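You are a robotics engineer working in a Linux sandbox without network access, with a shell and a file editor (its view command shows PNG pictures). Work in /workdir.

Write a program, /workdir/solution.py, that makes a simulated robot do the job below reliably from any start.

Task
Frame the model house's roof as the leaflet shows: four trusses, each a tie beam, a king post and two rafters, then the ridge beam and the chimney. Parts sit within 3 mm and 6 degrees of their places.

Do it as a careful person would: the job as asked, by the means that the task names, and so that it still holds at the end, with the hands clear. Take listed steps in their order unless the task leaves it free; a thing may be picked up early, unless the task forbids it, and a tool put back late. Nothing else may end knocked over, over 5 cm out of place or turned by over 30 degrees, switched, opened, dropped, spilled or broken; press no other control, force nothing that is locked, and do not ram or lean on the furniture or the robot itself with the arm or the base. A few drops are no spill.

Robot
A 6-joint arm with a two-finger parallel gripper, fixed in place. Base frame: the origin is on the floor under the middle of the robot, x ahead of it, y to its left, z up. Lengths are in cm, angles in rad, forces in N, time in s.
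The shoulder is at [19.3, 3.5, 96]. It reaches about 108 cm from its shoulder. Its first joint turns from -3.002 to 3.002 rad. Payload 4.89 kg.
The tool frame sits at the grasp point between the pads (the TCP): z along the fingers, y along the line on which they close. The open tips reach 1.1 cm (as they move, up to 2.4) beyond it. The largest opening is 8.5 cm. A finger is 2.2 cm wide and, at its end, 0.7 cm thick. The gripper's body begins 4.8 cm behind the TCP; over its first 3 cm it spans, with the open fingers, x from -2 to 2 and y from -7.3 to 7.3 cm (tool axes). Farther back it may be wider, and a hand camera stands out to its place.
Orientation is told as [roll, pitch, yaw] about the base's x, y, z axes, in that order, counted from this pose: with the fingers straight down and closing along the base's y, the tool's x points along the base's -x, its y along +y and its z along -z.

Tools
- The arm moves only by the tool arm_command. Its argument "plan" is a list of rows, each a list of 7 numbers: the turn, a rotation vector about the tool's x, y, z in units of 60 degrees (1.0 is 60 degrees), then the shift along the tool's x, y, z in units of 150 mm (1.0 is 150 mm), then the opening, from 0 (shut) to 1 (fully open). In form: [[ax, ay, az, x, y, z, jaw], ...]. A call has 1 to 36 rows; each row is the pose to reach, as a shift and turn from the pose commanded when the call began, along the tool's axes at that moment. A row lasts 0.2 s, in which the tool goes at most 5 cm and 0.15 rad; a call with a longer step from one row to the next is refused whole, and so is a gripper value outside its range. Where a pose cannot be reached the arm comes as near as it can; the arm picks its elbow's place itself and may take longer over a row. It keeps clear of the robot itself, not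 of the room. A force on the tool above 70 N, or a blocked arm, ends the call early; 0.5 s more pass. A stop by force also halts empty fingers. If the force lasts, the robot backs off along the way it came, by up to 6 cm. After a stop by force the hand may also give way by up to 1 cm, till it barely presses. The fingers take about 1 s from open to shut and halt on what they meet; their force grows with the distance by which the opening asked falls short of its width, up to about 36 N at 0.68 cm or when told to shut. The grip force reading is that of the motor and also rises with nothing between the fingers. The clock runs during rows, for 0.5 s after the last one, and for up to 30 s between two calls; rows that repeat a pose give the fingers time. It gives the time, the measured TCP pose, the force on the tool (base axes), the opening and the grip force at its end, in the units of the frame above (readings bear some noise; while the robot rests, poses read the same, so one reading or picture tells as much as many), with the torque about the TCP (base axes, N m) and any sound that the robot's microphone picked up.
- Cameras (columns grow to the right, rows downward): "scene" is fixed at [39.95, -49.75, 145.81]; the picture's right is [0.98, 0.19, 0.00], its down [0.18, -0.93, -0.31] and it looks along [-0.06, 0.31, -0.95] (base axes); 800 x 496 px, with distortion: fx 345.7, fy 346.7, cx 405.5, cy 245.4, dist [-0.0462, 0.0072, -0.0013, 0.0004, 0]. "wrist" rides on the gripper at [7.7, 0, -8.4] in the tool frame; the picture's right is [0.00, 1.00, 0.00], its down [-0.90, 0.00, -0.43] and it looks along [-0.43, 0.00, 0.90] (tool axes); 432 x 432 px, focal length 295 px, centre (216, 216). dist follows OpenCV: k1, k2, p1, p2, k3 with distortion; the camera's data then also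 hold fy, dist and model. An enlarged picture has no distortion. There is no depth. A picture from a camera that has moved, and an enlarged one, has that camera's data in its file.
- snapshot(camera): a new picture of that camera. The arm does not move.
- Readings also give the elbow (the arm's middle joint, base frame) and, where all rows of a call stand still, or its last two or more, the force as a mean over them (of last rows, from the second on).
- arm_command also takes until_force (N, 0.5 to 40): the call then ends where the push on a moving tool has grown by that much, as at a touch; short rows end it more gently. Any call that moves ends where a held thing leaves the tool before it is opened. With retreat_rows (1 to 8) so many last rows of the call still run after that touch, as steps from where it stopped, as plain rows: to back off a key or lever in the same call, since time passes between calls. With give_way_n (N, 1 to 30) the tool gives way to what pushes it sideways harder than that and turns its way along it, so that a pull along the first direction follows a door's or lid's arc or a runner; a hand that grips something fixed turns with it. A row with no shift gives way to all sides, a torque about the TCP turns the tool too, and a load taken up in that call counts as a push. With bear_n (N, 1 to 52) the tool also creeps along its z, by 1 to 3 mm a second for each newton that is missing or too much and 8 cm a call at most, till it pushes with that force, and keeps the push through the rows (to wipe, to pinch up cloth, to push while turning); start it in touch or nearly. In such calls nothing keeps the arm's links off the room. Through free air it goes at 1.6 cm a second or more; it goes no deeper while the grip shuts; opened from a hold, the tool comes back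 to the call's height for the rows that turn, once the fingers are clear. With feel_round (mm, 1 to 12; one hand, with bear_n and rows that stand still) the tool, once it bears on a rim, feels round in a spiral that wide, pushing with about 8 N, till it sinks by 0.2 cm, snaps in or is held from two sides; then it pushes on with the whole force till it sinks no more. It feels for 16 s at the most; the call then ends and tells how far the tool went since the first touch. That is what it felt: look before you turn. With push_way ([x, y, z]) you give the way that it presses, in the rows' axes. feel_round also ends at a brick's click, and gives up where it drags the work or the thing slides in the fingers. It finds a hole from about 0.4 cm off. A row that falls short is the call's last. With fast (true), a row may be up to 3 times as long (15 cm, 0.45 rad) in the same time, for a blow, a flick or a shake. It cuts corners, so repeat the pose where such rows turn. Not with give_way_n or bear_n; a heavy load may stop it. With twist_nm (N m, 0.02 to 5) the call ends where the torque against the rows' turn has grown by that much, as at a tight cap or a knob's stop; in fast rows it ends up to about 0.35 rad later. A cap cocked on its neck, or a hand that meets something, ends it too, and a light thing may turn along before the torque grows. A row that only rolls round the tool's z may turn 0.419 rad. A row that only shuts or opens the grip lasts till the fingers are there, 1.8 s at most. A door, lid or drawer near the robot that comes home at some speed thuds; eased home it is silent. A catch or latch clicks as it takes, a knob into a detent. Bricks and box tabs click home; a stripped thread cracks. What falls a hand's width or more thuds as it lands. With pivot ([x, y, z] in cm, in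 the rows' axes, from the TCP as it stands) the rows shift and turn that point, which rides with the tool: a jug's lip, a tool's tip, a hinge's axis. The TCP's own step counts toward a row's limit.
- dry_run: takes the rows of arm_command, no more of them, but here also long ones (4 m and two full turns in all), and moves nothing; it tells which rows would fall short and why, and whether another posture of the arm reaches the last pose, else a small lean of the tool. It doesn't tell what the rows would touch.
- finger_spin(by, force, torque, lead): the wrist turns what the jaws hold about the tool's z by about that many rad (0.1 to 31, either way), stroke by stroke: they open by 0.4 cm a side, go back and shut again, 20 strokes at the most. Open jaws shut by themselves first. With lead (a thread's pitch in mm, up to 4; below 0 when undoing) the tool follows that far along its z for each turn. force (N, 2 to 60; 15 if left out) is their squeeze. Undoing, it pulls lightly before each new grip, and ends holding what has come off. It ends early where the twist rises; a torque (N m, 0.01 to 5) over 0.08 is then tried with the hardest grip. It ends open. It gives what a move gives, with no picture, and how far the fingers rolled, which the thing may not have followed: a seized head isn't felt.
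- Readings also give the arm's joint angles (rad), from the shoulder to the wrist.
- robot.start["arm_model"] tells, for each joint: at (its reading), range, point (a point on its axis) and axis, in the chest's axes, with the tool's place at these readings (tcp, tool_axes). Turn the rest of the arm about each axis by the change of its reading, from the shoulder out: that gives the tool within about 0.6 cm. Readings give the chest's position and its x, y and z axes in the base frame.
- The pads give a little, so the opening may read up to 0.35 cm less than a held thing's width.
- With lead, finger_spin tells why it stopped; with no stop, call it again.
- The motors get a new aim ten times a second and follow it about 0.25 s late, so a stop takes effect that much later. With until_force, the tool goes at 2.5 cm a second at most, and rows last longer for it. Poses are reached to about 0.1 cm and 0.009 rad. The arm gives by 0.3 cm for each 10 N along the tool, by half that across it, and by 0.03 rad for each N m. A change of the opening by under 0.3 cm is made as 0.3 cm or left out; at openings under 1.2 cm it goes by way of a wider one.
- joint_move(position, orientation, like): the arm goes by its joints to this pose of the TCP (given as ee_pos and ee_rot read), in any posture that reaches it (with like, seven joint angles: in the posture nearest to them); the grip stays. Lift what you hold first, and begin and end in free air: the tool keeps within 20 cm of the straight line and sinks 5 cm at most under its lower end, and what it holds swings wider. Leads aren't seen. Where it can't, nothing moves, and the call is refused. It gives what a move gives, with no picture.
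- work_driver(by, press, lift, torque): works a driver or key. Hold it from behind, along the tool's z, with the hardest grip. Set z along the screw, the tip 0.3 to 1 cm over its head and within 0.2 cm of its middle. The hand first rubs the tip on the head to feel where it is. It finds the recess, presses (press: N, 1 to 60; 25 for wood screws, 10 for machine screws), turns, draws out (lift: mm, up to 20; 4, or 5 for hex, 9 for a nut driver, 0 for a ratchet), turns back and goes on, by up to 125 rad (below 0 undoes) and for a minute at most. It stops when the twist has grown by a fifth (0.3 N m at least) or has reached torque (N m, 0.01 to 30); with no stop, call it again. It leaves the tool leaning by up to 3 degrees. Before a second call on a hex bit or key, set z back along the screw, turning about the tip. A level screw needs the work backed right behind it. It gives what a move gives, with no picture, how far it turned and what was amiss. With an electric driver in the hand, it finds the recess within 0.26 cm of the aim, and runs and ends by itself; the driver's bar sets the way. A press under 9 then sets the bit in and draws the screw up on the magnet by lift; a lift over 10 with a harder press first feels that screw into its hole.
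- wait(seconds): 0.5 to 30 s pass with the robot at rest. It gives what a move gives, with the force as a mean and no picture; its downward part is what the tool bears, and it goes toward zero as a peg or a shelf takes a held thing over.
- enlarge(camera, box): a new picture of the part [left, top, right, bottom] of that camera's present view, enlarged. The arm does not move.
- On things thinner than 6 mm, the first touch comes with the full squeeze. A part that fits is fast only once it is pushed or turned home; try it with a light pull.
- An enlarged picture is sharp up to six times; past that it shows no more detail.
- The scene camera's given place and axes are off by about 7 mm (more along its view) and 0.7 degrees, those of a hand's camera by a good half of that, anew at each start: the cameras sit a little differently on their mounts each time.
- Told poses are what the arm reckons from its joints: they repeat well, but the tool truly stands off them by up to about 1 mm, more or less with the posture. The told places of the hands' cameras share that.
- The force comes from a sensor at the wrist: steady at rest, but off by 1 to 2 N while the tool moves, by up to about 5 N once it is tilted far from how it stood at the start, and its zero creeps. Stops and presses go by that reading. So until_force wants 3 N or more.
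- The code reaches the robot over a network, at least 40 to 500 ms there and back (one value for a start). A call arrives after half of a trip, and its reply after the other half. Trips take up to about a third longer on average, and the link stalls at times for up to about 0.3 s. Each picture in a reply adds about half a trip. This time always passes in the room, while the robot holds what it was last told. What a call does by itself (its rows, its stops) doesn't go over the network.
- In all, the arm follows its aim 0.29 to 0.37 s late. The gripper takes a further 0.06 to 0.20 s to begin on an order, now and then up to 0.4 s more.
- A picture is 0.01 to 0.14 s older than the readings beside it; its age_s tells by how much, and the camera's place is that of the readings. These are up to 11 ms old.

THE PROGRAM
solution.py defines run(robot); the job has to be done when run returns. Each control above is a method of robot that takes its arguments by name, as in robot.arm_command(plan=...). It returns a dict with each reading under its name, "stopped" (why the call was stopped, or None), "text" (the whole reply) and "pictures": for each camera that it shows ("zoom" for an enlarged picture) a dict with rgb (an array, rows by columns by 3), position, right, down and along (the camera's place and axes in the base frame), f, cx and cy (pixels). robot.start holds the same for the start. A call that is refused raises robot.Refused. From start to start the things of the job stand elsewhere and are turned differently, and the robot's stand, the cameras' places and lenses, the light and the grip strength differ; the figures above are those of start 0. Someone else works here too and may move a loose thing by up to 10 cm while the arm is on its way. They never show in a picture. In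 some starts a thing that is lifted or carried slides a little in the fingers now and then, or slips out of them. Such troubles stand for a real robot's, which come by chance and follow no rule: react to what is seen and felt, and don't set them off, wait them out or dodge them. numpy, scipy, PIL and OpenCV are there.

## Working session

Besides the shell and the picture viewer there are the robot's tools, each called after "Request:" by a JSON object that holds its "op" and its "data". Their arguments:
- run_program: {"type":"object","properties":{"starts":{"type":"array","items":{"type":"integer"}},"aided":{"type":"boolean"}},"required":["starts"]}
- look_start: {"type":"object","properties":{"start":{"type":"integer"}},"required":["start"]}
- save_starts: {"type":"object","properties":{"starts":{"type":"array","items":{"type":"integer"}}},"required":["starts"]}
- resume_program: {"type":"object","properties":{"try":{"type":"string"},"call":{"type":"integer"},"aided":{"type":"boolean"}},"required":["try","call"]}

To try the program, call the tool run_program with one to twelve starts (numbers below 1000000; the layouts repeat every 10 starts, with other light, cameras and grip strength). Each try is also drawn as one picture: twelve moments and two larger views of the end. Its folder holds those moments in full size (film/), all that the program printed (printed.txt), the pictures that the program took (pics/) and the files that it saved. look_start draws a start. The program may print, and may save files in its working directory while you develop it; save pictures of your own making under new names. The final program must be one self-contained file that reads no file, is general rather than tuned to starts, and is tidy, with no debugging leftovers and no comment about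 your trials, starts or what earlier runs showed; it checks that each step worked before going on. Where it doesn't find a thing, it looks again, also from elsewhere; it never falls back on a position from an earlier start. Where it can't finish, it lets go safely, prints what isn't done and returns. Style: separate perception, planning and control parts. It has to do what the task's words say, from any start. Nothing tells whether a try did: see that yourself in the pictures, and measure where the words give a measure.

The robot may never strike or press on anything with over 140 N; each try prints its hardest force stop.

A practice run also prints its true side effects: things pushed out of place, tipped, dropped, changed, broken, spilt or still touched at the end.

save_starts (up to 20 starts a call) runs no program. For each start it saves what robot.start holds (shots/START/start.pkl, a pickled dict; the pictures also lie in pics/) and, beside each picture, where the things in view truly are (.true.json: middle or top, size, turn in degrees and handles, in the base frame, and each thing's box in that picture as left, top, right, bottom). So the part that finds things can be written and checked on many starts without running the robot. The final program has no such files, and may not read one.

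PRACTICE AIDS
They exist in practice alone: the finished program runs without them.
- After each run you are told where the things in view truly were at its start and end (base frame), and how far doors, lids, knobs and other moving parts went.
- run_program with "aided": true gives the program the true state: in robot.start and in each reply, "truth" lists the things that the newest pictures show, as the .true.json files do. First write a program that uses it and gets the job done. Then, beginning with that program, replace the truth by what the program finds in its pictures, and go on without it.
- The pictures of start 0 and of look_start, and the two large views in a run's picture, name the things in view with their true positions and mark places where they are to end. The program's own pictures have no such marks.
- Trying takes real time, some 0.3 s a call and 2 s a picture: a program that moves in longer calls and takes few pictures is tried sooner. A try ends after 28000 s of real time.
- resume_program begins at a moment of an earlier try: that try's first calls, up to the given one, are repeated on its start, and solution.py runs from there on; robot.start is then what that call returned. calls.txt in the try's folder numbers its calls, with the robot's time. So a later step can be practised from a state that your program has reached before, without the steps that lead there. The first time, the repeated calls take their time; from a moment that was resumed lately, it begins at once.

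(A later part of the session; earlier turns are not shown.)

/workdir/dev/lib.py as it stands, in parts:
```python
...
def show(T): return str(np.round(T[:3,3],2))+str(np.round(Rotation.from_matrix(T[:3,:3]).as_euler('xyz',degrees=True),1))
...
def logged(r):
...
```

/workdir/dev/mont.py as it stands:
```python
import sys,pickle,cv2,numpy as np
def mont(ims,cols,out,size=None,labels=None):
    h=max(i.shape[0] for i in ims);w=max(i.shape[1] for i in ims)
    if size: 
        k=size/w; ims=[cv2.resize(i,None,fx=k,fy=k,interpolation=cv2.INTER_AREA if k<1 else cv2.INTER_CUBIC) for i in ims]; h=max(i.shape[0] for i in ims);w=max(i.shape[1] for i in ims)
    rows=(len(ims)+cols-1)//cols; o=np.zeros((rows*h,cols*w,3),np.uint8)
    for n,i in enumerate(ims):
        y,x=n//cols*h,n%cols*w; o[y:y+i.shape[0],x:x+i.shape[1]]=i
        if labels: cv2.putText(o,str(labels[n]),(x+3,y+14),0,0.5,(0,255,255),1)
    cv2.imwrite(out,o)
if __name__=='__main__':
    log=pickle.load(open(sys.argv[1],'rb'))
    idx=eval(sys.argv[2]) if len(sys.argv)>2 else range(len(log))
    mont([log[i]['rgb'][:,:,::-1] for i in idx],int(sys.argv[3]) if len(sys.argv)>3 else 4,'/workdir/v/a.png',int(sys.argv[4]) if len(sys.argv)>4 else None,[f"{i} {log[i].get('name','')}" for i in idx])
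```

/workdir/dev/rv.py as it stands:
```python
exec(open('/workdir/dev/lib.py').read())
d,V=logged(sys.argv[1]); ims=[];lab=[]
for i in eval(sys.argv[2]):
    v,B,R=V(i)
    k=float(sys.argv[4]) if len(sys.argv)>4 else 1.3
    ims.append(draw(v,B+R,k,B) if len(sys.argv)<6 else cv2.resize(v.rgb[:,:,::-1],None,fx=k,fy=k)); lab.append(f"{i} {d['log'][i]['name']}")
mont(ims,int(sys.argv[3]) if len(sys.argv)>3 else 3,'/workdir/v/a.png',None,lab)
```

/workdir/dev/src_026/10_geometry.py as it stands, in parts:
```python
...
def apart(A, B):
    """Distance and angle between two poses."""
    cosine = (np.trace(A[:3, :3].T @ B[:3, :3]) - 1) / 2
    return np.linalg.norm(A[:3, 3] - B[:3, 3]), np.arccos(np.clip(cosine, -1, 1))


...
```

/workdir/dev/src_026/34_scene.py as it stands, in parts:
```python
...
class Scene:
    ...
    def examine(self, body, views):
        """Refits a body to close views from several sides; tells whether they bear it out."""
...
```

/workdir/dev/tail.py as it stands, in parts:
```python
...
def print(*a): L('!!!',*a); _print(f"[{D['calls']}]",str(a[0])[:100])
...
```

```bash
cd /workdir && dev/lg 026_start70 300 490 210
```

```text
[301] sight pic 94 load 0.75 slid [-0. 0.01] -0.0 house 0.86 [-0.01 0.01] off [-0.11 0.01 2.53] [-0.1 -0.3 -0.]
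[303] sight pic 95 load 0.76 slid [-0.01 -0.] 0.0 house 0.83 [-0.03 0.01] off [0.11 -0.01 1.73] [-0.1 0. 0.]
[305] press True twist 0.03 dF [-0.1 0.5 1.4] short [0.03 -0.03 0.39]
[307] sight pic 96 load 0.78 slid [-0.01 0.] 0.0 house 0.83 [0.02 -0.02] off [-0.08 0.05 2.48] [0. -0.4 0.1]
[309] sight pic 97 load 0.79 slid [-0. -0.] 0.1 house 0.81 [-0.02 0.05] off [0.12 -0.12 1.77] [0. -0. -0.3]
[311] press True twist 0.05 dF [0.2 0.6 2.] short [0.02 0.02 0.39]
[312] send 2 [8.0] True off [-0.08 -0.16 -0.06] 0.036 F [3.3, 5.4, 7.8] M [-0.08, -0.51, -0.44] gap 1.36 
[313] press True twist 0.28 dF [-5.5 -2.5 -5.6] short [0.06 -0.19 1.31]
[314] sight pic 98 load 0.77 slid [-0.03 0.] -0.1 house 0.86 [0.05 -0.09] off [0.14 0.21 1.04] [0.1 -0.2 -0.9]
[316] sight pic 99 load 0.78 slid [-0.01 -0.01] 0.0 house 0.87 [0. -0.] off [0.16 0.05 2.44] [-0.3 0. -0.4]
[318] sight pic 100 load 0.80 slid [0. -0.01] 0.1 house 0.82 [-0. 0.02] off [0.07 0.01 1.77] [0. -0.1 0.2]
[320] press True twist 0.01 dF [-0.1 0.8 1.4] short [-0.02 0.03 0.41]
[321] send 2 [8.0] True off [-0.24 0.05 -0.21] 0.032 F [-1.7, 3.3, 8.1] M [-0.3, -0.39, -0.24] gap 1.39 
[322] press True twist 0.03 dF [-2.9 0.7 0.6] short [-0.25 -0.02 0.75]
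[332] examine pic 105 house True 0.82 True [63.72 -11.96 73.94][0. -0.1 -90.2] moved [0.13 -0.21 0.][-0. 0. -0.1]
[332] !!! Trying again: the house may have moved.
[332] route rafter [68.4 -26. 101.5] 12.3 [(1.35, 0.0, 'house', 'lean 32 camz 0.02'), (1.35, 2.95, 'house', 'lean 67 camz 0.38')] 3.5s
[332] PUT house
[334] sight pic 106 load 0.68 slid [-0.1 0.44] 45.6 house 0.84 [-0.01 0.03] off [0.75 0.16 13.87] [-38.8 0.2 -23.9]
[338] sight pic 107 load 0.73 slid [-0.01 0.01] 0.1 house 0.85 [-0.01 -0.05] off [0.06 0.03 2.37] [0.1 0.1 -0.4]
[340] press False twist 0.09 dF [0. 0.8 4.] short [0.03 -0.02 0.21]
[342] sight pic 108 load 0.74 slid [-0.02 0.] 0.1 house 0.82 [-0.01 -0.02] off [0.04 0.06 3.07] [0. 0.2 0.2]
[344] sight pic 109 load 0.73 slid [-0. 0.01] 0.0 house 0.85 [0.01 0.03] off [0.04 0.03 2.52] [0. 0.2 0.]
[345] press True twist 0.03 dF [-0.4 0.6 0.5] short [-0. -0.02 0.21]
[347] press True twist 0.07 dF [0.1 -0.4 1.6] short [-0.01 -0. 0.25]
[349] press False twist 0.03 dF [-0.1 -0.2 4.6] short [0.06 0.12 0.2]
[350] press True twist 0.06 dF [0.5 -0.1 -3.1] short [0.04 0.12 1.95]
[351] sight pic 110 load 0.76 slid [0.18 -0.18] 0.9 house 0.85 [-0.02 -0.01] off [0.01 -0.19 1.74] [-0.8 -0.1 -0.8]
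[353] sight pic 111 load 0.70 slid [-0.1 0.01] -0.2 house 0.85 [-0.01 -0.02] off [0.01 -0.12 3.31] [-0.7 -0.2 -0.7]
[355] sight pic 112 load 0.72 slid [-0.05 0.01] -0.2 house 0.86 [0.02 0.02] off [0.01 0.04 2.47] [0. 0.3 -0.1]
[357] press True twist 0.05 dF [-0.1 0.2 0.5] short [-0. -0.01 0.28]
[359] press True twist 0.04 dF [0.6 0.1 1.6] short [-0.04 0.01 0.29]
[361] press True twist 0.04 dF [0.3 -0.2 -0.3] short [0.02 0.01 0.04]
[362] press False twist 0.01 dF [-1.1 -0.9 3.6] short [0.04 -0.02 0.07]
[363] sight pic 113 load 0.85 slid [0.01 0.01] 0.0 house 0.91 [0. -0.01] off [0.02 0.3 -0.17] [-0.2 0. -0.2]
[364] grip 2.95 gap 2.93 0.1 F [-2.8, 0.4, -0.1]
[366] follow pic 114 rafter True 0.84 False [63.71 2.32 79.99][-38.4 89. 49.] moved [-0.11 0.34 -0.31][2.2 -4.2 -0.7]
[366] route rafter [63.7 2.3 80.] 9.6 [(1.35, 2.95, 'house', 'lean 68 camz 0.38')] 2.3s
[366] TAKE rafter [63.71 2.32 79.99][-38.4 89. 49.] tip [1. 0.3 -0.7] lean 54 camz 0.61
[368] follow pic 115 rafter True 0.78 False [63.62 2.32 80.][62.4 89. 150.8] moved [-0.01 0.1 -0.][-1. 0.3 1.5]
[370] grip 0 gap 1.36 32.8 F [-3.0, -0.8, 0.7]
[371] PUT rafter 1 on the chimney's side
[373] tell_apart 9 -> 5 load 
[373] sight pic 116 load 0.76 slid [0.04 -0.05] 0.6 house 0.84 [0.05 -0.12] off [-0.35 0.17 10.9] [0.3 0. -0.1]
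[376] sight pic 117 load 0.83 slid [-0.26 0.33] -0.4 house 0.87 [0.01 -0.02] off [-0.37 0.11 1.42] [0.1 -0. 0.4]
[378] press False twist 0.02 dF [-0.3 3.1 8.] short [0.01 0.06 0.26]
[380] sight pic 118 load 0.91 slid [-0. -0.01] -0.1 house 0.84 [0.03 0.04] off [-0.11 -0.1 2.19] [-0.1 -0.1 -0.3]
[382] sight pic 119 load 0.93 slid [0. -0.] 0.0 house 0.70 [0.15 -0.] off [-0.14 0. 1.65] [0.1 -0.2 -0.2]
[384] press True twist 0.01 dF [0.2 0.6 1.9] short [0.03 0.06 0.36]
[386] sight pic 120 load 0.93 slid [-0. -0.] -0.1 house 0.66 [-0.1 0.02] off [0.05 -0.02 2.48] [-0.1 -0.1 -0.5]
[388] sight pic 121 load 0.93 slid [0.01 -0.01] 0.0 house 0.65 [0.04 0.03] off [-0.03 -0.01 1.63] [-0.1 0.3 0.4]
[390] press True twist 0.01 dF [0.1 0.7 1.8] short [0.03 0.07 0.38]
[391] send 2 [8.0] False off [0.04 0.24 -0.37] 0.054 F [-3.7, 6.2, 8.4] M [-0.26, -0.35, -0.13] gap 1.39 [] 
[392] press True twist 0.16 dF [0.2 -4.4 -4.9] short [0. 0.25 1.02]
[393] sight pic 122 load 0.83 slid [0.01 -0.05] -1.4 house 0.81 [-0.01 0.] off [-0.15 -0.02 0.9] [1. -1.6 0.1]
[395] sight pic 123 load 0.93 slid [-0.01 0.] -0.1 house 0.87 [0.07 -0.05] off [-0.17 0.03 2.43] [0.7 -1.2 0.3]
[397] sight pic 124 load 0.93 slid [0. -0.] 0.0 house 0.77 [0.08 -0.] off [-0.07 -0.03 1.6] [0.2 -0.1 -0.1]
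[399] press False twist 0.01 dF [-1.6 1.6 11.6] short [0.01 0.06 0.31]
[400] send 2 [8.0] False off [-0.08 -0.37 -0.18] 0.056 F [0.0, 5.0, 7.3] M [-0.15, -0.41, -0.29] gap 1.36 [] 
[401] press True twist 0.01 dF [-3.2 -1.9 0.7] short [0.02 -0.26 0.69]
[402] sight pic 125 load 0.61 slid [0.4 -0.51] -1.7 house 0.68 [0.35 0.05] off [0.38 -0.05 0.88] [-0.6 -2. 1.2]
[414] examine pic 130 house True 0.80 True [63.71 -12.78 73.99][0. -0.1 -89.1] moved [0.34 0.08 -0.][0. -0. 0.4]
[414] !!! Trying again: the house may have moved.
[414] route rafter [68.7 7.3 97.7] 13.1 [(1.35, 0.0, 'house', 'lean 55 camz 0.63'), (1.35, 2.15, 'house', 'lean 67 camz 0.38')] 1.5s
[414] PUT house
[416] sight pic 131 load 0.72 slid [0.35 -0.43] 0.5 house 0.89 [0.04 -0.02] off [-0.07 0.3 15.54] [0. -0.5 0.6]
[419] sight pic 132 load 0.80 slid [-0.01 0.] -0.0 house 0.80 [-0.01 0.] off [-0.02 -0.05 2.58] [0.1 -0. -0.2]
[421] press True twist 0.02 dF [-0.1 -0.5 0.8] short [-0.04 0.01 0.61]
[423] sight pic 133 load 0.80 slid [0. 0.] -0.0 house 0.85 [-0.02 0.01] off [0. -0.01 3.34] [0.2 -0. -0.2]
[423] !!! Trying again: the hand has no room to put the rafter down.
[423] route rafter [65.3 -0.3 83.2] 15.4 [(1.35, 0.0, 'holder', 'lean 55 camz 0.62'), (1.35, 2.15, 'house', 'lean 67 camz -0.38')] 1.0s
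[423] PUT holder
[427] sight pic 134 load 0.73 slid [-0.47 0.43] -1.3 holder 0.96 [-0.04 0.03] off [0.32 0.03 4.47] [-1.2 0.5 -0.6]
[430] sight pic 135 load 0.80 slid [-0. -0.01] 0.0 holder 0.99 [0. 0.02] off [-0.01 -0.01 2.5] [-0.1 0.2 -0.1]
[431] press True twist 0.06 dF [0.4 0.2 1.1] short [-0.02 0.04 0.63]
[433] sight pic 136 load 0.80 slid [-0. 0.] -0.0 holder 0.99 [0. 0.01] off [0.06 -0.03 3.3] [0. 0.2 -0.1]
[435] sight pic 137 load 0.78 slid [-0. 0.] -0.0 holder 0.98 [0.01 0.01] off [-0.06 -0.01 2.51] [-0. 0.3 -0.1]
[437] press True twist 0.04 dF [0.6 0.1 1.3] short [0.01 0.04 0.58]
[439] press True twist 0.01 dF [0.3 0.1 0.7] short [-0.03 -0.04 0.57]
[441] press True twist 0.04 dF [0.5 -0.2 1.3] short [0.05 -0. 0.6]
[443] sight pic 138 load 0.78 slid [-0. 0.] -0.0 holder 0.99 [-0.02 -0.01] off [0.02 0.04 3.2] [-0.3 0.2 -0.2]
[445] sight pic 139 load 0.78 slid [-0. -0.] -0.0 holder 0.99 [0.01 -0.01] off [0.02 -0. 2.53] [0.2 0.2 0.3]
[447] press True twist 0.03 dF [0.5 -0.1 0.9] short [0.03 0.09 0.59]
[449] press True twist 0.07 dF [0.2 -0.2 1.3] short [-0.06 -0.02 0.56]
[451] press True twist 0.02 dF [0.1 0. 0.8] short [0.09 -0.02 0.58]
[453] press True twist 0.04 dF [0.3 0.2 1.3] short [-0.04 0.01 0.59]
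[455] sight pic 140 load 0.76 slid [0. -0.] -0.0 holder 0.99 [0.01 -0.06] off [0.09 0.24 3.27] [-0.2 0.1 0.3]
[457] sight pic 141 load 0.78 slid [-0. 0.] 0.0 holder 0.99 [0. 0.02] off [-0.05 0.06 2.5] [-0.1 0.1 0.4]
[459] press True twist 0.04 dF [0.1 -0.1 1.5] short [-0.03 -0. 0.59]
[461] press True twist 0.03 dF [0.3 -0.5 0.8] short [0.02 0.01 0.58]
[463] press True twist 0.03 dF [0.1 -0.5 0.5] short [-0.03 -0. 0.58]
[465] press True twist 0.06 dF [0.6 -0.1 1.] short [-0.01 -0.01 0.59]
[467] sight pic 142 load 0.77 slid [-0. 0.] -0.0 holder 0.99 [-0. -0.01] off [0.08 0.17 3.23] [-0.4 0.2 0.4]
[469] sight pic 143 load 0.77 slid [0. -0.] 0.0 holder 0.99 [-0.02 0.01] off [-0.03 0.06 2.52] [-0.3 0.4 -0.1]
[471] press True twist 0.02 dF [0.5 0.1 1.1] short [0.04 0. 0.56]
[473] press True twist 0.03 dF [0.9 0. 1.4] short [-0.02 -0.04 0.57]
[475] press True twist 0.05 dF [0.3 0. 1.] short [0.01 0.02 0.57]
[477] press True twist 0.03 dF [0.1 0.1 0.9] short [-0.1 -0.01 0.57]
[479] sight pic 144 load 0.78 slid [0. 0.] -0.0 holder 0.99 [0.03 -0.] off [0.08 0.53 3.29] [0.2 -0. -0.3]
[479] !!! Trying again: the rafter does not go into its place.
[479] TAKE STOCK
[485] ROOF house 0.85 [0.1 0.15] [0.89, 0.89, 0.91, 0.83, 0.78, 0.72, 0.74, 0.75]
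```

```bash
cd /workdir && dev/lg 026_start70 255 300 210; export OMP_NUM_THREADS=1; python3 dev/rv.py 026_start70 "(86,87,88,89,90,94,98,106,107,116,118,135)" 4 1
```

```text
[255] grip 3.0 gap 2.96 0.1 F [-0.1, 0.0, 0.2]
[257] follow pic 80 post True 0.86 False [72.41 -11.78 79.37][-0.1 -0.8 -90.1] moved [0.01 -0.02 -0.03][-0.1 -0.9 -0.1]
[257] ENTER king post 4 True [0.05 -0.08 -0.01][-0.2 -0.7 -0.1]
[263] ROOF house 0.85 [0.06 -0.01] [0.92, 0.91, 0.91, 0.8, 0.74, 0.75, 0.74, 0.8]
[268] tell_apart 0 -> 5 
[268] examine pic 85 rafter True 0.89 True [73.78 7.87 75.07][-180. 25.1 -59.4] moved [0.05 0.05 -0.02][-0.1 -0. -0.3]
[268] route rafter [73.8 7.9 75.1] 12.7 [(1.4, 3.0, 'holder', 'lean 60 camz 0.87'), (1.35, 2.15, 'house', 'lean 67 camz -0.38')] 3.7s
[268] TAKE rafter [73.78 7.87 75.07][-180. 25.1 -59.4] tip [-0. 0. 0.2] lean 5 camz -0.09
[270] follow pic 86 rafter True 0.90 True [73.84 7.82 75.07][-180. 25.1 -59.4] moved [0.07 -0.03 -0.03][-0. -0. -0.]
[272] grip 0 gap 1.39 33.4 F [-0.3, -0.3, 0.2]
[273] PUT holder
[276] tell_apart 5 -> 5 load 
[276] sight pic 87 load 0.89 slid [-0.02 -0.01] 0.8 holder 0.96 [0.03 -0.02] off [0.06 -0.01 5.] [0.2 1. 0.2]
[279] sight pic 88 load 0.89 slid [0.02 -0.01] 0.0 holder 0.89 [-0.02 0.] off [-0.08 0.01 2.49] [0. 0.2 0.4]
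[281] press True twist 0.11 dF [0. 0.5 0.4] short [-0.04 -0.01 0.03]
[282] press True twist 0.02 dF [-0.3 0. -0.1] short [-0.03 -0.04 0.03]
[283] sight pic 89 load 0.88 slid [0.01 -0.02] -0.5 holder 1.00 [-0. 0.] off [0.05 -0.02 -0.15] [0.1 -0.4 -0.1]
[284] grip 3.0 gap 2.99 0.0 F [-0.7, 1.1, -0.3]
[286] follow pic 90 rafter True 0.86 False [75.85 20.76 78.56][-177.3 82.6 -87.6] moved [0.02 0.01 -0.26][-0. 2.2 -0.3]
[286] route rafter [75.8 20.8 78.6] 11.1 [(1.35, 2.15, 'house', 'lean 67 camz -0.38')] 0.5s
[286] TAKE rafter [75.85 20.76 78.56][-177.3 82.6 -87.6] tip [1. 0.3 -0.7] lean 58 camz -0.54
[289] follow pic 91 rafter True 0.94 False [75.88 20.74 78.57][-159.8 87.8 -70.7] moved [-0.01 -0.03 -0.03][0.6 -5.4 -0.4]
[291] grip 0 gap 1.36 32.7 F [-3.0, 0.5, -0.3]
[292] PUT rafter 1 on the chimney's side
[294] tell_apart 5 -> 9 load 
[294] sight pic 92 load 0.68 slid [-0.3 0.4] -2.9 house 0.88 [-0.02 0.13] off [-0.38 0.32 10.68] [1.6 -0.4 -2.8]
[297] sight pic 93 load 0.78 slid [0.01 0.] 0.0 house 0.83 [-0.02 0.09] off [0.02 -0.12 1.75] [0.1 -0.1 0.1]
[299] press True twist 0.01 dF [0.1 0.7 1.] short [-0.01 0.05 0.33]
```

View /workdir/v/a.png

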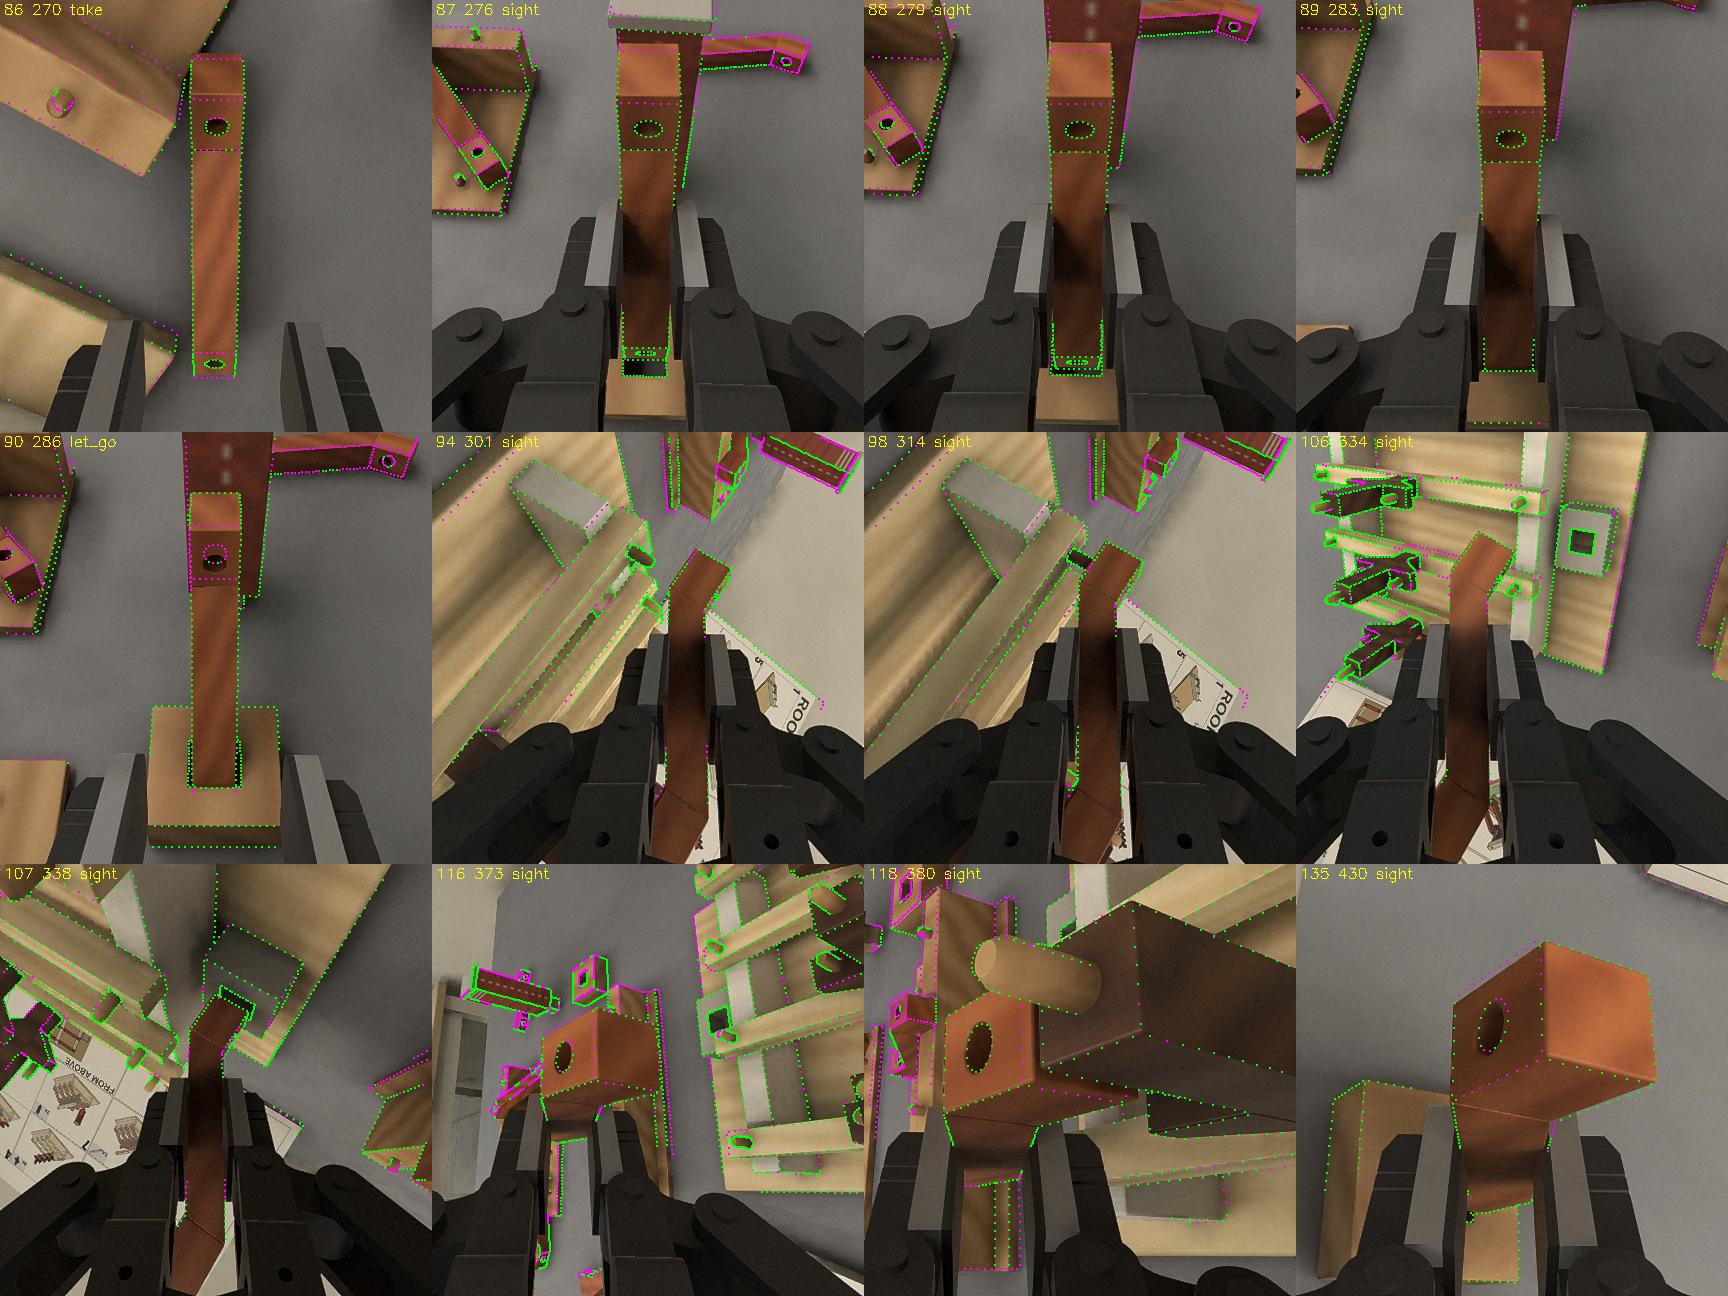

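```bash
cd /workdir && cat runs/02[36]_*/log.txt | grep tell_apart | sed 's/.*tell_apart//' | awk '{k=$1" "($3<=5?"<=5":$3<10?"6-9":$3<15?"10-14":"15")" "$4" "$5; c[k]++} END{for(k in c) print k, c[k]}' | sort -n | head -60; cat runs/02[36]_*/log.txt | grep -c "examine.*rafter"; dev/lg 026_start70 486 1400 150 | grep -v "press\|sight\|send" | head -70
```

```text
-0.08 <=5   1
-0.07 <=5   5
-0.06 <=5   3
-0.05 <=5   6
-0.04 <=5   6
-0.02 <=5   2
-0.01 <=5   5
0 10-14   1
0 10-14 FLIPPED  1
0 15 FLIPPED  16
0 6-9 FLIPPED  3
0 <=5   3
0 <=5 FLIPPED  2
0.00 <=5   1
0.01 <=5   1
0.04 15   1
0.05 15   1
0.05 <=5   1
0.07 <=5   1
0.08 <=5   1
0.09 <=5   1
0.10 15   2
0.10 <=5   1
0.11 <=5   3
0.12 <=5   3
0.13 <=5   1
0.14 <=5   1
0.15 <=5   2
0.19 <=5   1
5 15   1
5 6-9 load  1
5 6-9 load FLIPPED 1
5 <=5 load  3
9 <=5 load  1
15 10-14 load  1
15 15 load  5
183
[515] route rafter [77.9 32.5 104.] 16.0 [(1.35, 0.0, 'house', 'lean 57 camz 0.63'), (1.35, 2.95, 'house', 'lean 67 camz 0.38')] 2.8s
[515] PUT house
[569] !!! Trying again: the rafter does not go into its place.
[569] route rafter [64. 1.4 83.2] 21.0 [(1.35, 0.0, 'house', 'lean 57 camz 0.64'), (1.35, 2.15, 'house', 'lean 67 camz 0.39')] 4.9s
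[569] PUT house
[624] !!! Trying again: the rafter does not go into its place.
[624] route rafter [65.2 -0.9 83.2] 22.4 [(1.35, 0.0, 'holder', 'lean 57 camz 0.64'), (1.35, 2.15, 'house', 'lean 68 camz -0.39')] 5.3s
[624] PUT holder
[681] !!! Trying again: the rafter does not go into its place.
[681] TAKE STOCK
[687] ROOF house 0.85 [0.09 0.16] [0.89, 0.89, 0.92, 0.83, 0.75, 0.75, 0.72, 0.78]
[717] route rafter [80.8 27.7 103.4] 24.0 [(1.35, 0.0, 'house', 'lean 58 camz 0.65'), (1.35, 2.95, 'house', 'lean 68 camz 0.39')] 4.6s
[717] PUT house
[771] !!! Trying again: the rafter does not go into its place.
[771] route rafter [64. 1.3 83.2] 29.5 [(1.35, 0.0, 'house', 'lean 62 camz 0.70'), (1.35, 2.15, 'house', 'lean 68 camz 0.39')] 6.5s
[771] PUT house
[826] !!! Trying again: the rafter does not go into its place.
[826] route rafter [65.3 -1. 83.2] 30.6 [(1.35, 0.0, 'holder', 'lean 61 camz 0.69'), (1.35, 2.15, 'house', 'lean 68 camz -0.39')] 6.0s
[826] PUT holder
[882] !!! Trying again: the rafter does not go into its place.
[882] TAKE STOCK
[888] ROOF house 0.85 [0.09 0.11] [0.9, 0.87, 0.91, 0.84, 0.79, 0.72, 0.75, 0.75]
[918] route rafter [81.3 32. 103.1] 32.1 [(1.35, 0.0, 'house', 'lean 62 camz 0.69'), (1.35, 2.95, 'house', 'lean 68 camz 0.39')] 4.9s
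[918] PUT house
[973] !!! Trying again: the rafter does not go into its place.
[973] route rafter [64.2 1.3 83.1] 37.0 [(1.35, 0.0, 'house', 'lean 57 camz 0.64'), (1.35, 2.15, 'house', 'lean 67 camz 0.39')] 5.5s
[973] PUT house
[1027] !!! Trying again: the rafter does not go into its place.
[1027] route rafter [65.3 -0.9 83.2] 40.0 [(1.35, 0.0, 'house', 'lean 57 camz 0.64'), (1.35, 2.95, 'house', 'lean 68 camz 0.39')] 3.8s
[1027] PUT house
[1082] !!! Trying again: the rafter does not go into its place.
[1082] TAKE STOCK
[1088] ROOF house 0.85 [-0.01 0.16] [0.9, 0.87, 0.91, 0.84, 0.75, 0.75, 0.74, 0.79]
[1118] route rafter [82.6 25.9 102.4] 44.0 [(1.35, 0.0, 'house', 'lean 56 camz 0.63'), (1.35, 2.95, 'house', 'lean 68 camz 0.39')] 4.0s
[1118] PUT house
[1172] !!! Trying again: the rafter does not go into its place.
[1172] route rafter [64.1 1.3 83.2] 44.9 [(1.35, 0.0, 'house', 'lean 55 camz 0.62'), (1.35, 2.15, 'house', 'lean 67 camz 0.39')] 4.9s
[1172] PUT house
[1227] !!! Trying again: the rafter does not go into its place.
[1227] route rafter [65.3 -0.9 83.3] 52.9 [(1.35, 0.0, 'house', 'lean 53 camz 0.60'), (1.4, 3.0, 'holder', 'lean 0 camz 0.00'), (1.35, 2.15, 'house', 
[1227] PUT house
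[1280] !!! Trying again: the rafter does not go into its place.
[1280] TAKE STOCK
[1286] ROOF house 0.84 [0.01 -0.05] [0.92, 0.9, 0.92, 0.81, 0.8, 0.74, 0.76, 0.73]
[1316] route rafter [66.1 -57.4 102.4] 4.1 [(1.35, 0.0, 'house', 'lean 68 camz 0.37')] 0.1s
[1316] PUT rafter 1 on the chimney's side
[1336] !!! Trying again: a part slipped out of the fingers.
[1336] DROP rafter [54.2 -7. 83.7] house frame [-5.9 -9.3 9.8]
[1337] grip 3.0 gap 2.99 0.1 F [-2.7, 0.5, 0.5]
[1344] detect rafter [([55.4, -7.7, 83.1], 0.84, False)] missing 0 1.1s
[1348] tell_apart 0 -> 7 FLIPPED
[1348] examine pic 377 rafter True 0.89 False [55.43 -7.84 83.15][173.6 0.3 -79.9] moved [-0.15 0.03 0.03][178.2 0.1 179.3]
[1348] route rafter [55.4 -7.8 83.1] 25.1 [(1.4, 3.0, 'holder', 'lean 45 camz 0.71'), (1.35, 2.15, 'house', 'lean 67 camz -0.39')] 5.5s
[1353] examine pic 379 rafter True 0.92 False [63.37 14.58 77.18][-0.2 0. 90.1] moved [-0.02 0.07 0.06][1.4 0.1 -0.4]
[1353] route rafter [63.4 14.6 77.2] inf [] 0.1s
[1358] examine pic 381 rafter True 0.93 False [64.66 31.19 77.2][-0. -0.6 -49.2] moved [-0. -0.1 0.1][-1.6 -0.7 1.1]
[1358] route rafter [64.7 31.2 77.2] inf [] 0.1s
[1363] examine pic 383 rafter True 0.88 False [48.88 29.38 75.22][86.5 5. 145.5] moved [0.03 0.08 -0.11][2.8 0.3 -1.2]
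[1363] route rafter [48.9 29.4 75.2] inf [] 0.1s
[1368] tell_apart 0 -> 15 FLIPPED
[1368] examine pic 385 rafter True 0.84 True [80.76 -13.01 74.66][90. -0. 27.2] moved [-0.08 -0. -0.02][-180. 0.4 -180.]
[1368] route rafter [80.8 -13. 74.7] inf [] 0.1s
[1373] tell_apart 0 -> 15 FLIPPED
[1373] examine pic 387 rafter True 0.77 True [48.65 12.3 74.66][90. -0. 58.9] moved [-0.07 -0. -0.01][-180. -0.3 180.]
[1373] route rafter [48.7 12.3 74.7] inf [] 0.1s
[1377] examine pic 389 rafter True 0.90 True [45.34 15.89 74.66][90. 0. -91.3] moved [0.06 0.14 0.11][-5.4 0.6 2.3]
[1377] route rafter [45.3 15.9 74.7] inf [] 0.1s
[1382] tell_apart 0 -> 15 FLIPPED
[1382] examine pic 391 rafter True 0.78 False [81. 37.49 74.76][90.8 -0.1 -26.6] moved [-0.03 0.1 -0.14][-179.2 0.2 179.9]
[1382] route rafter [81. 37.5 74.8] inf [] 0.1s
```

```bash
cd /workdir && export OMP_NUM_THREADS=1 && python3 - <<'E'
exec(open('dev/lib.py').read())
d,V=logged('026_start70')
last=None
for i,p in enumerate(d['log']):
    H=[T for k,T in p['bodies'] if k=='holder']
    if H and (last is None or apart(last,H[0])[0]>.25 or apart(last,H[0])[1]>.06): print(i,p['name'],show(H[0])); last=H[0]
E
dev/lg 026_start70 1740 1812 170
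```

```text
20 42 tour [75.92 18.94 73.96][-0.  -0.  90.2]
510 1785 tour [76.15 14.58 73.96][ 0.  -0.  16.1]
[1740] ROOF house 0.84 [0.12 0.14] [0.71, 0.72, 0.73, 0.76, 0.75, 0.7, 0.67, 0.74, 0.9, 0.88, 0.87, 0.87, 0.84, 0.85, 0.82, 0.87]
[1740] route ridge [46.7 -5.7 74.8] 4.2 [(1.5, 3.1, 'house', 'lean 0 camz 0.00')] 2.3s
[1740] TAKE ridge [46.73 -5.74 74.81][0. -0. 74.2] tip [-2. 0. -0.2] lean 0 camz -0.00
[1742] follow pic 495 ridge True 0.91 True [46.72 -5.74 74.81][0. -0. 74.2] moved [0. 0. -0.][0. 0. 0.]
[1744] grip 0 gap 1.48 32.8 F [-1.5, -1.5, 0.8]
[1745] PUT ridge beam
[1748] sight pic 496 load 0.95 slid [-0.03 -0.] 0.6 house 0.79 [0.03 -0.11] off [-0. 0.18 4.22] [0.7 0.1 0.2]
[1751] sight pic 497 load 0.98 slid [-0. -0.] 0.1 house 0.85 [-0.02 -0.03] off [-0. 0.01 1.76] [0.2 0.2 0.2]
[1752] press True twist 0.05 dF [0.3 -0.1 0.1] short [-0.01 0.01 -0.01]
[1753] press False twist 0.21 dF [-0.8 0.3 7.3] short [0.01 0.03 0.31]
[1754] sight pic 498 load 0.96 slid [0. -0.] 0.2 house 0.85 [-0.01 -0.01] off [-0.02 0.04 0.08] [0.4 -0.1 -0.1]
[1755] grip 3.1 gap 3.13 0.0 F [-1.1, -1.6, 0.6]
[1757] follow pic 499 ridge True 0.91 False [63.68 -13.15 88.84][0.3 0.4 -178.5] moved [-0.02 0.05 0.05][-0. -0.1 -0.]
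[1757] ENTER ridge beam True [-0.03 0.01 0.16][-0. 0.2 -0.1]
[1763] ROOF house 0.84 [0.02 0.16] [0.72, 0.71, 0.71, 0.78, 0.73, 0.6, 0.61, 0.67, 0.92, 0.86, 0.88, 0.86, 0.86, 0.85, 0.86, 0.89, 0.88]
[1763] route chimney [71.1 38.2 75.4] 4.9 [(3.56, 5.16, 'house', 'lean 60 camz 0.87')] 2.0s
[1763] TAKE chimney [70.42 31.77 75.29][-0. 88.8 83.8] tip [-0. 0. 6.] lean 29 camz -0.48
[1766] follow pic 503 chimney True 0.82 True [70.24 30.78 75.3][-0. 88.8 83.8] moved [-0.02 0.08 -1.][-0. 0. 0.]
[1766] !!! Trying again: a chimney lies otherwise than thought.
[1766] route chimney [70.9 37.2 75.4] 5.2 [(3.56, 5.16, 'house', 'lean 60 camz 0.87')] 0.1s
[1766] TAKE chimney [70.24 30.78 75.3][-0. 88.8 83.8] tip [0.2 0. 9.9] lean 29 camz -0.48
[1768] follow pic 504 chimney True 0.79 True [70.25 30.75 75.3][-0. 88.8 83.8] moved [-0. -0.02 -0.03][0. 0. -0.]
[1770] grip 0 gap 3.6 33.1 F [-0.7, -1.3, 0.2]
[1771] PUT chimney
[1772] SABOTAGE 13 None
[1772] !!! Trying again: let go on purpose.
[1772] DROP chimney [76. 21.6 93.2] house frame [-34.4 13.2 19.4]
[1773] grip 3.0 gap 2.99 0.0 F [-0.7, -1.4, -0.3]
[1779] LOSE holder [76.1 19. 74.9] 0.34
[1779] detect chimney [([78.6, 31.9, 75.9], 0.89, False)] missing 0 1.3s
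[1785] detect holder [([76.2, 14.6, 75.0], 0.87, True)] missing 0 0.1s
[1789] examine pic 512 chimney True 0.90 False [79.85 25.48 75.8][89. 0.4 -169.4] moved [0.03 0.03 0.][0.6 -0.3 0.5]
[1789] route chimney [78.6 31.9 75.9] 4.9 [(2.76, 4.36, 'house', 'lean 60 camz 0.87')] 0.3s
[1789] TAKE chimney [79.85 25.48 75.8][89. 0.4 -169.4] tip [0. -0.4 7.8] lean 29 camz -0.49
[1791] follow pic 513 chimney True 0.89 False [79.84 25.46 75.81][89.1 0.3 -169.3] moved [0.01 0.01 -0.02][0.1 0. 0.]
[1793] grip 0 gap 2.81 32.8 F [-1.2, -1.7, 1.0]
[1794] PUT chimney
[1796] sight pic 514 load 0.86 slid [-0.22 0.3] 0.7 house 0.93 [-0.03 -0.1] off [0.14 0.22 15.14] [0.5 -0. 0.3]
[1799] sight pic 515 load 0.96 slid [-0.21 0.1] -0.4 house 0.84 [-0.04 -0.04] off [0.07 0. 2.24] [-0.4 -0.1 -0.1]
[1801] press True twist 0.03 dF [0.4 0.3 -0.4] short [0.04 -0.03 -0.05]
[1802] press False twist 0.01 dF [-0.4 -0.4 9.4] short [0. -0.04 0.32]
[1803] sight pic 516 load 0.95 slid [-0.02 0.02] -0.2 house 0.92 [-0. 0.03] off [0.04 0.02 0.08] [0.1 -0. -0.2]
[1804] grip 4.36 gap 4.41 0.1 F [-3.7, -0.2, 0.5]
[1806] follow pic 517 chimney True 0.92 False [63.46 -0.83 75.21][-0.1 0.2 91.1] moved [-0.03 -0. 0.][0.3 -0.1 -0.1]
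[1806] ENTER chimney True [-0.07 -0.04 0.08][0.1 -0.1 -0.3]
[1812] ROOF house 0.84 [0.06 0.12] [0.75, 0.64, 0.72, 0.74, 0.72, 0.6, 0.6, 0.64, 0.88, 0.89, 0.85, 0.85, 0.86, 0.85, 0.88, 0.84, 0.91, 0.84]
[1812] !!! The roof is framed.
[1812] END cpu 381
```

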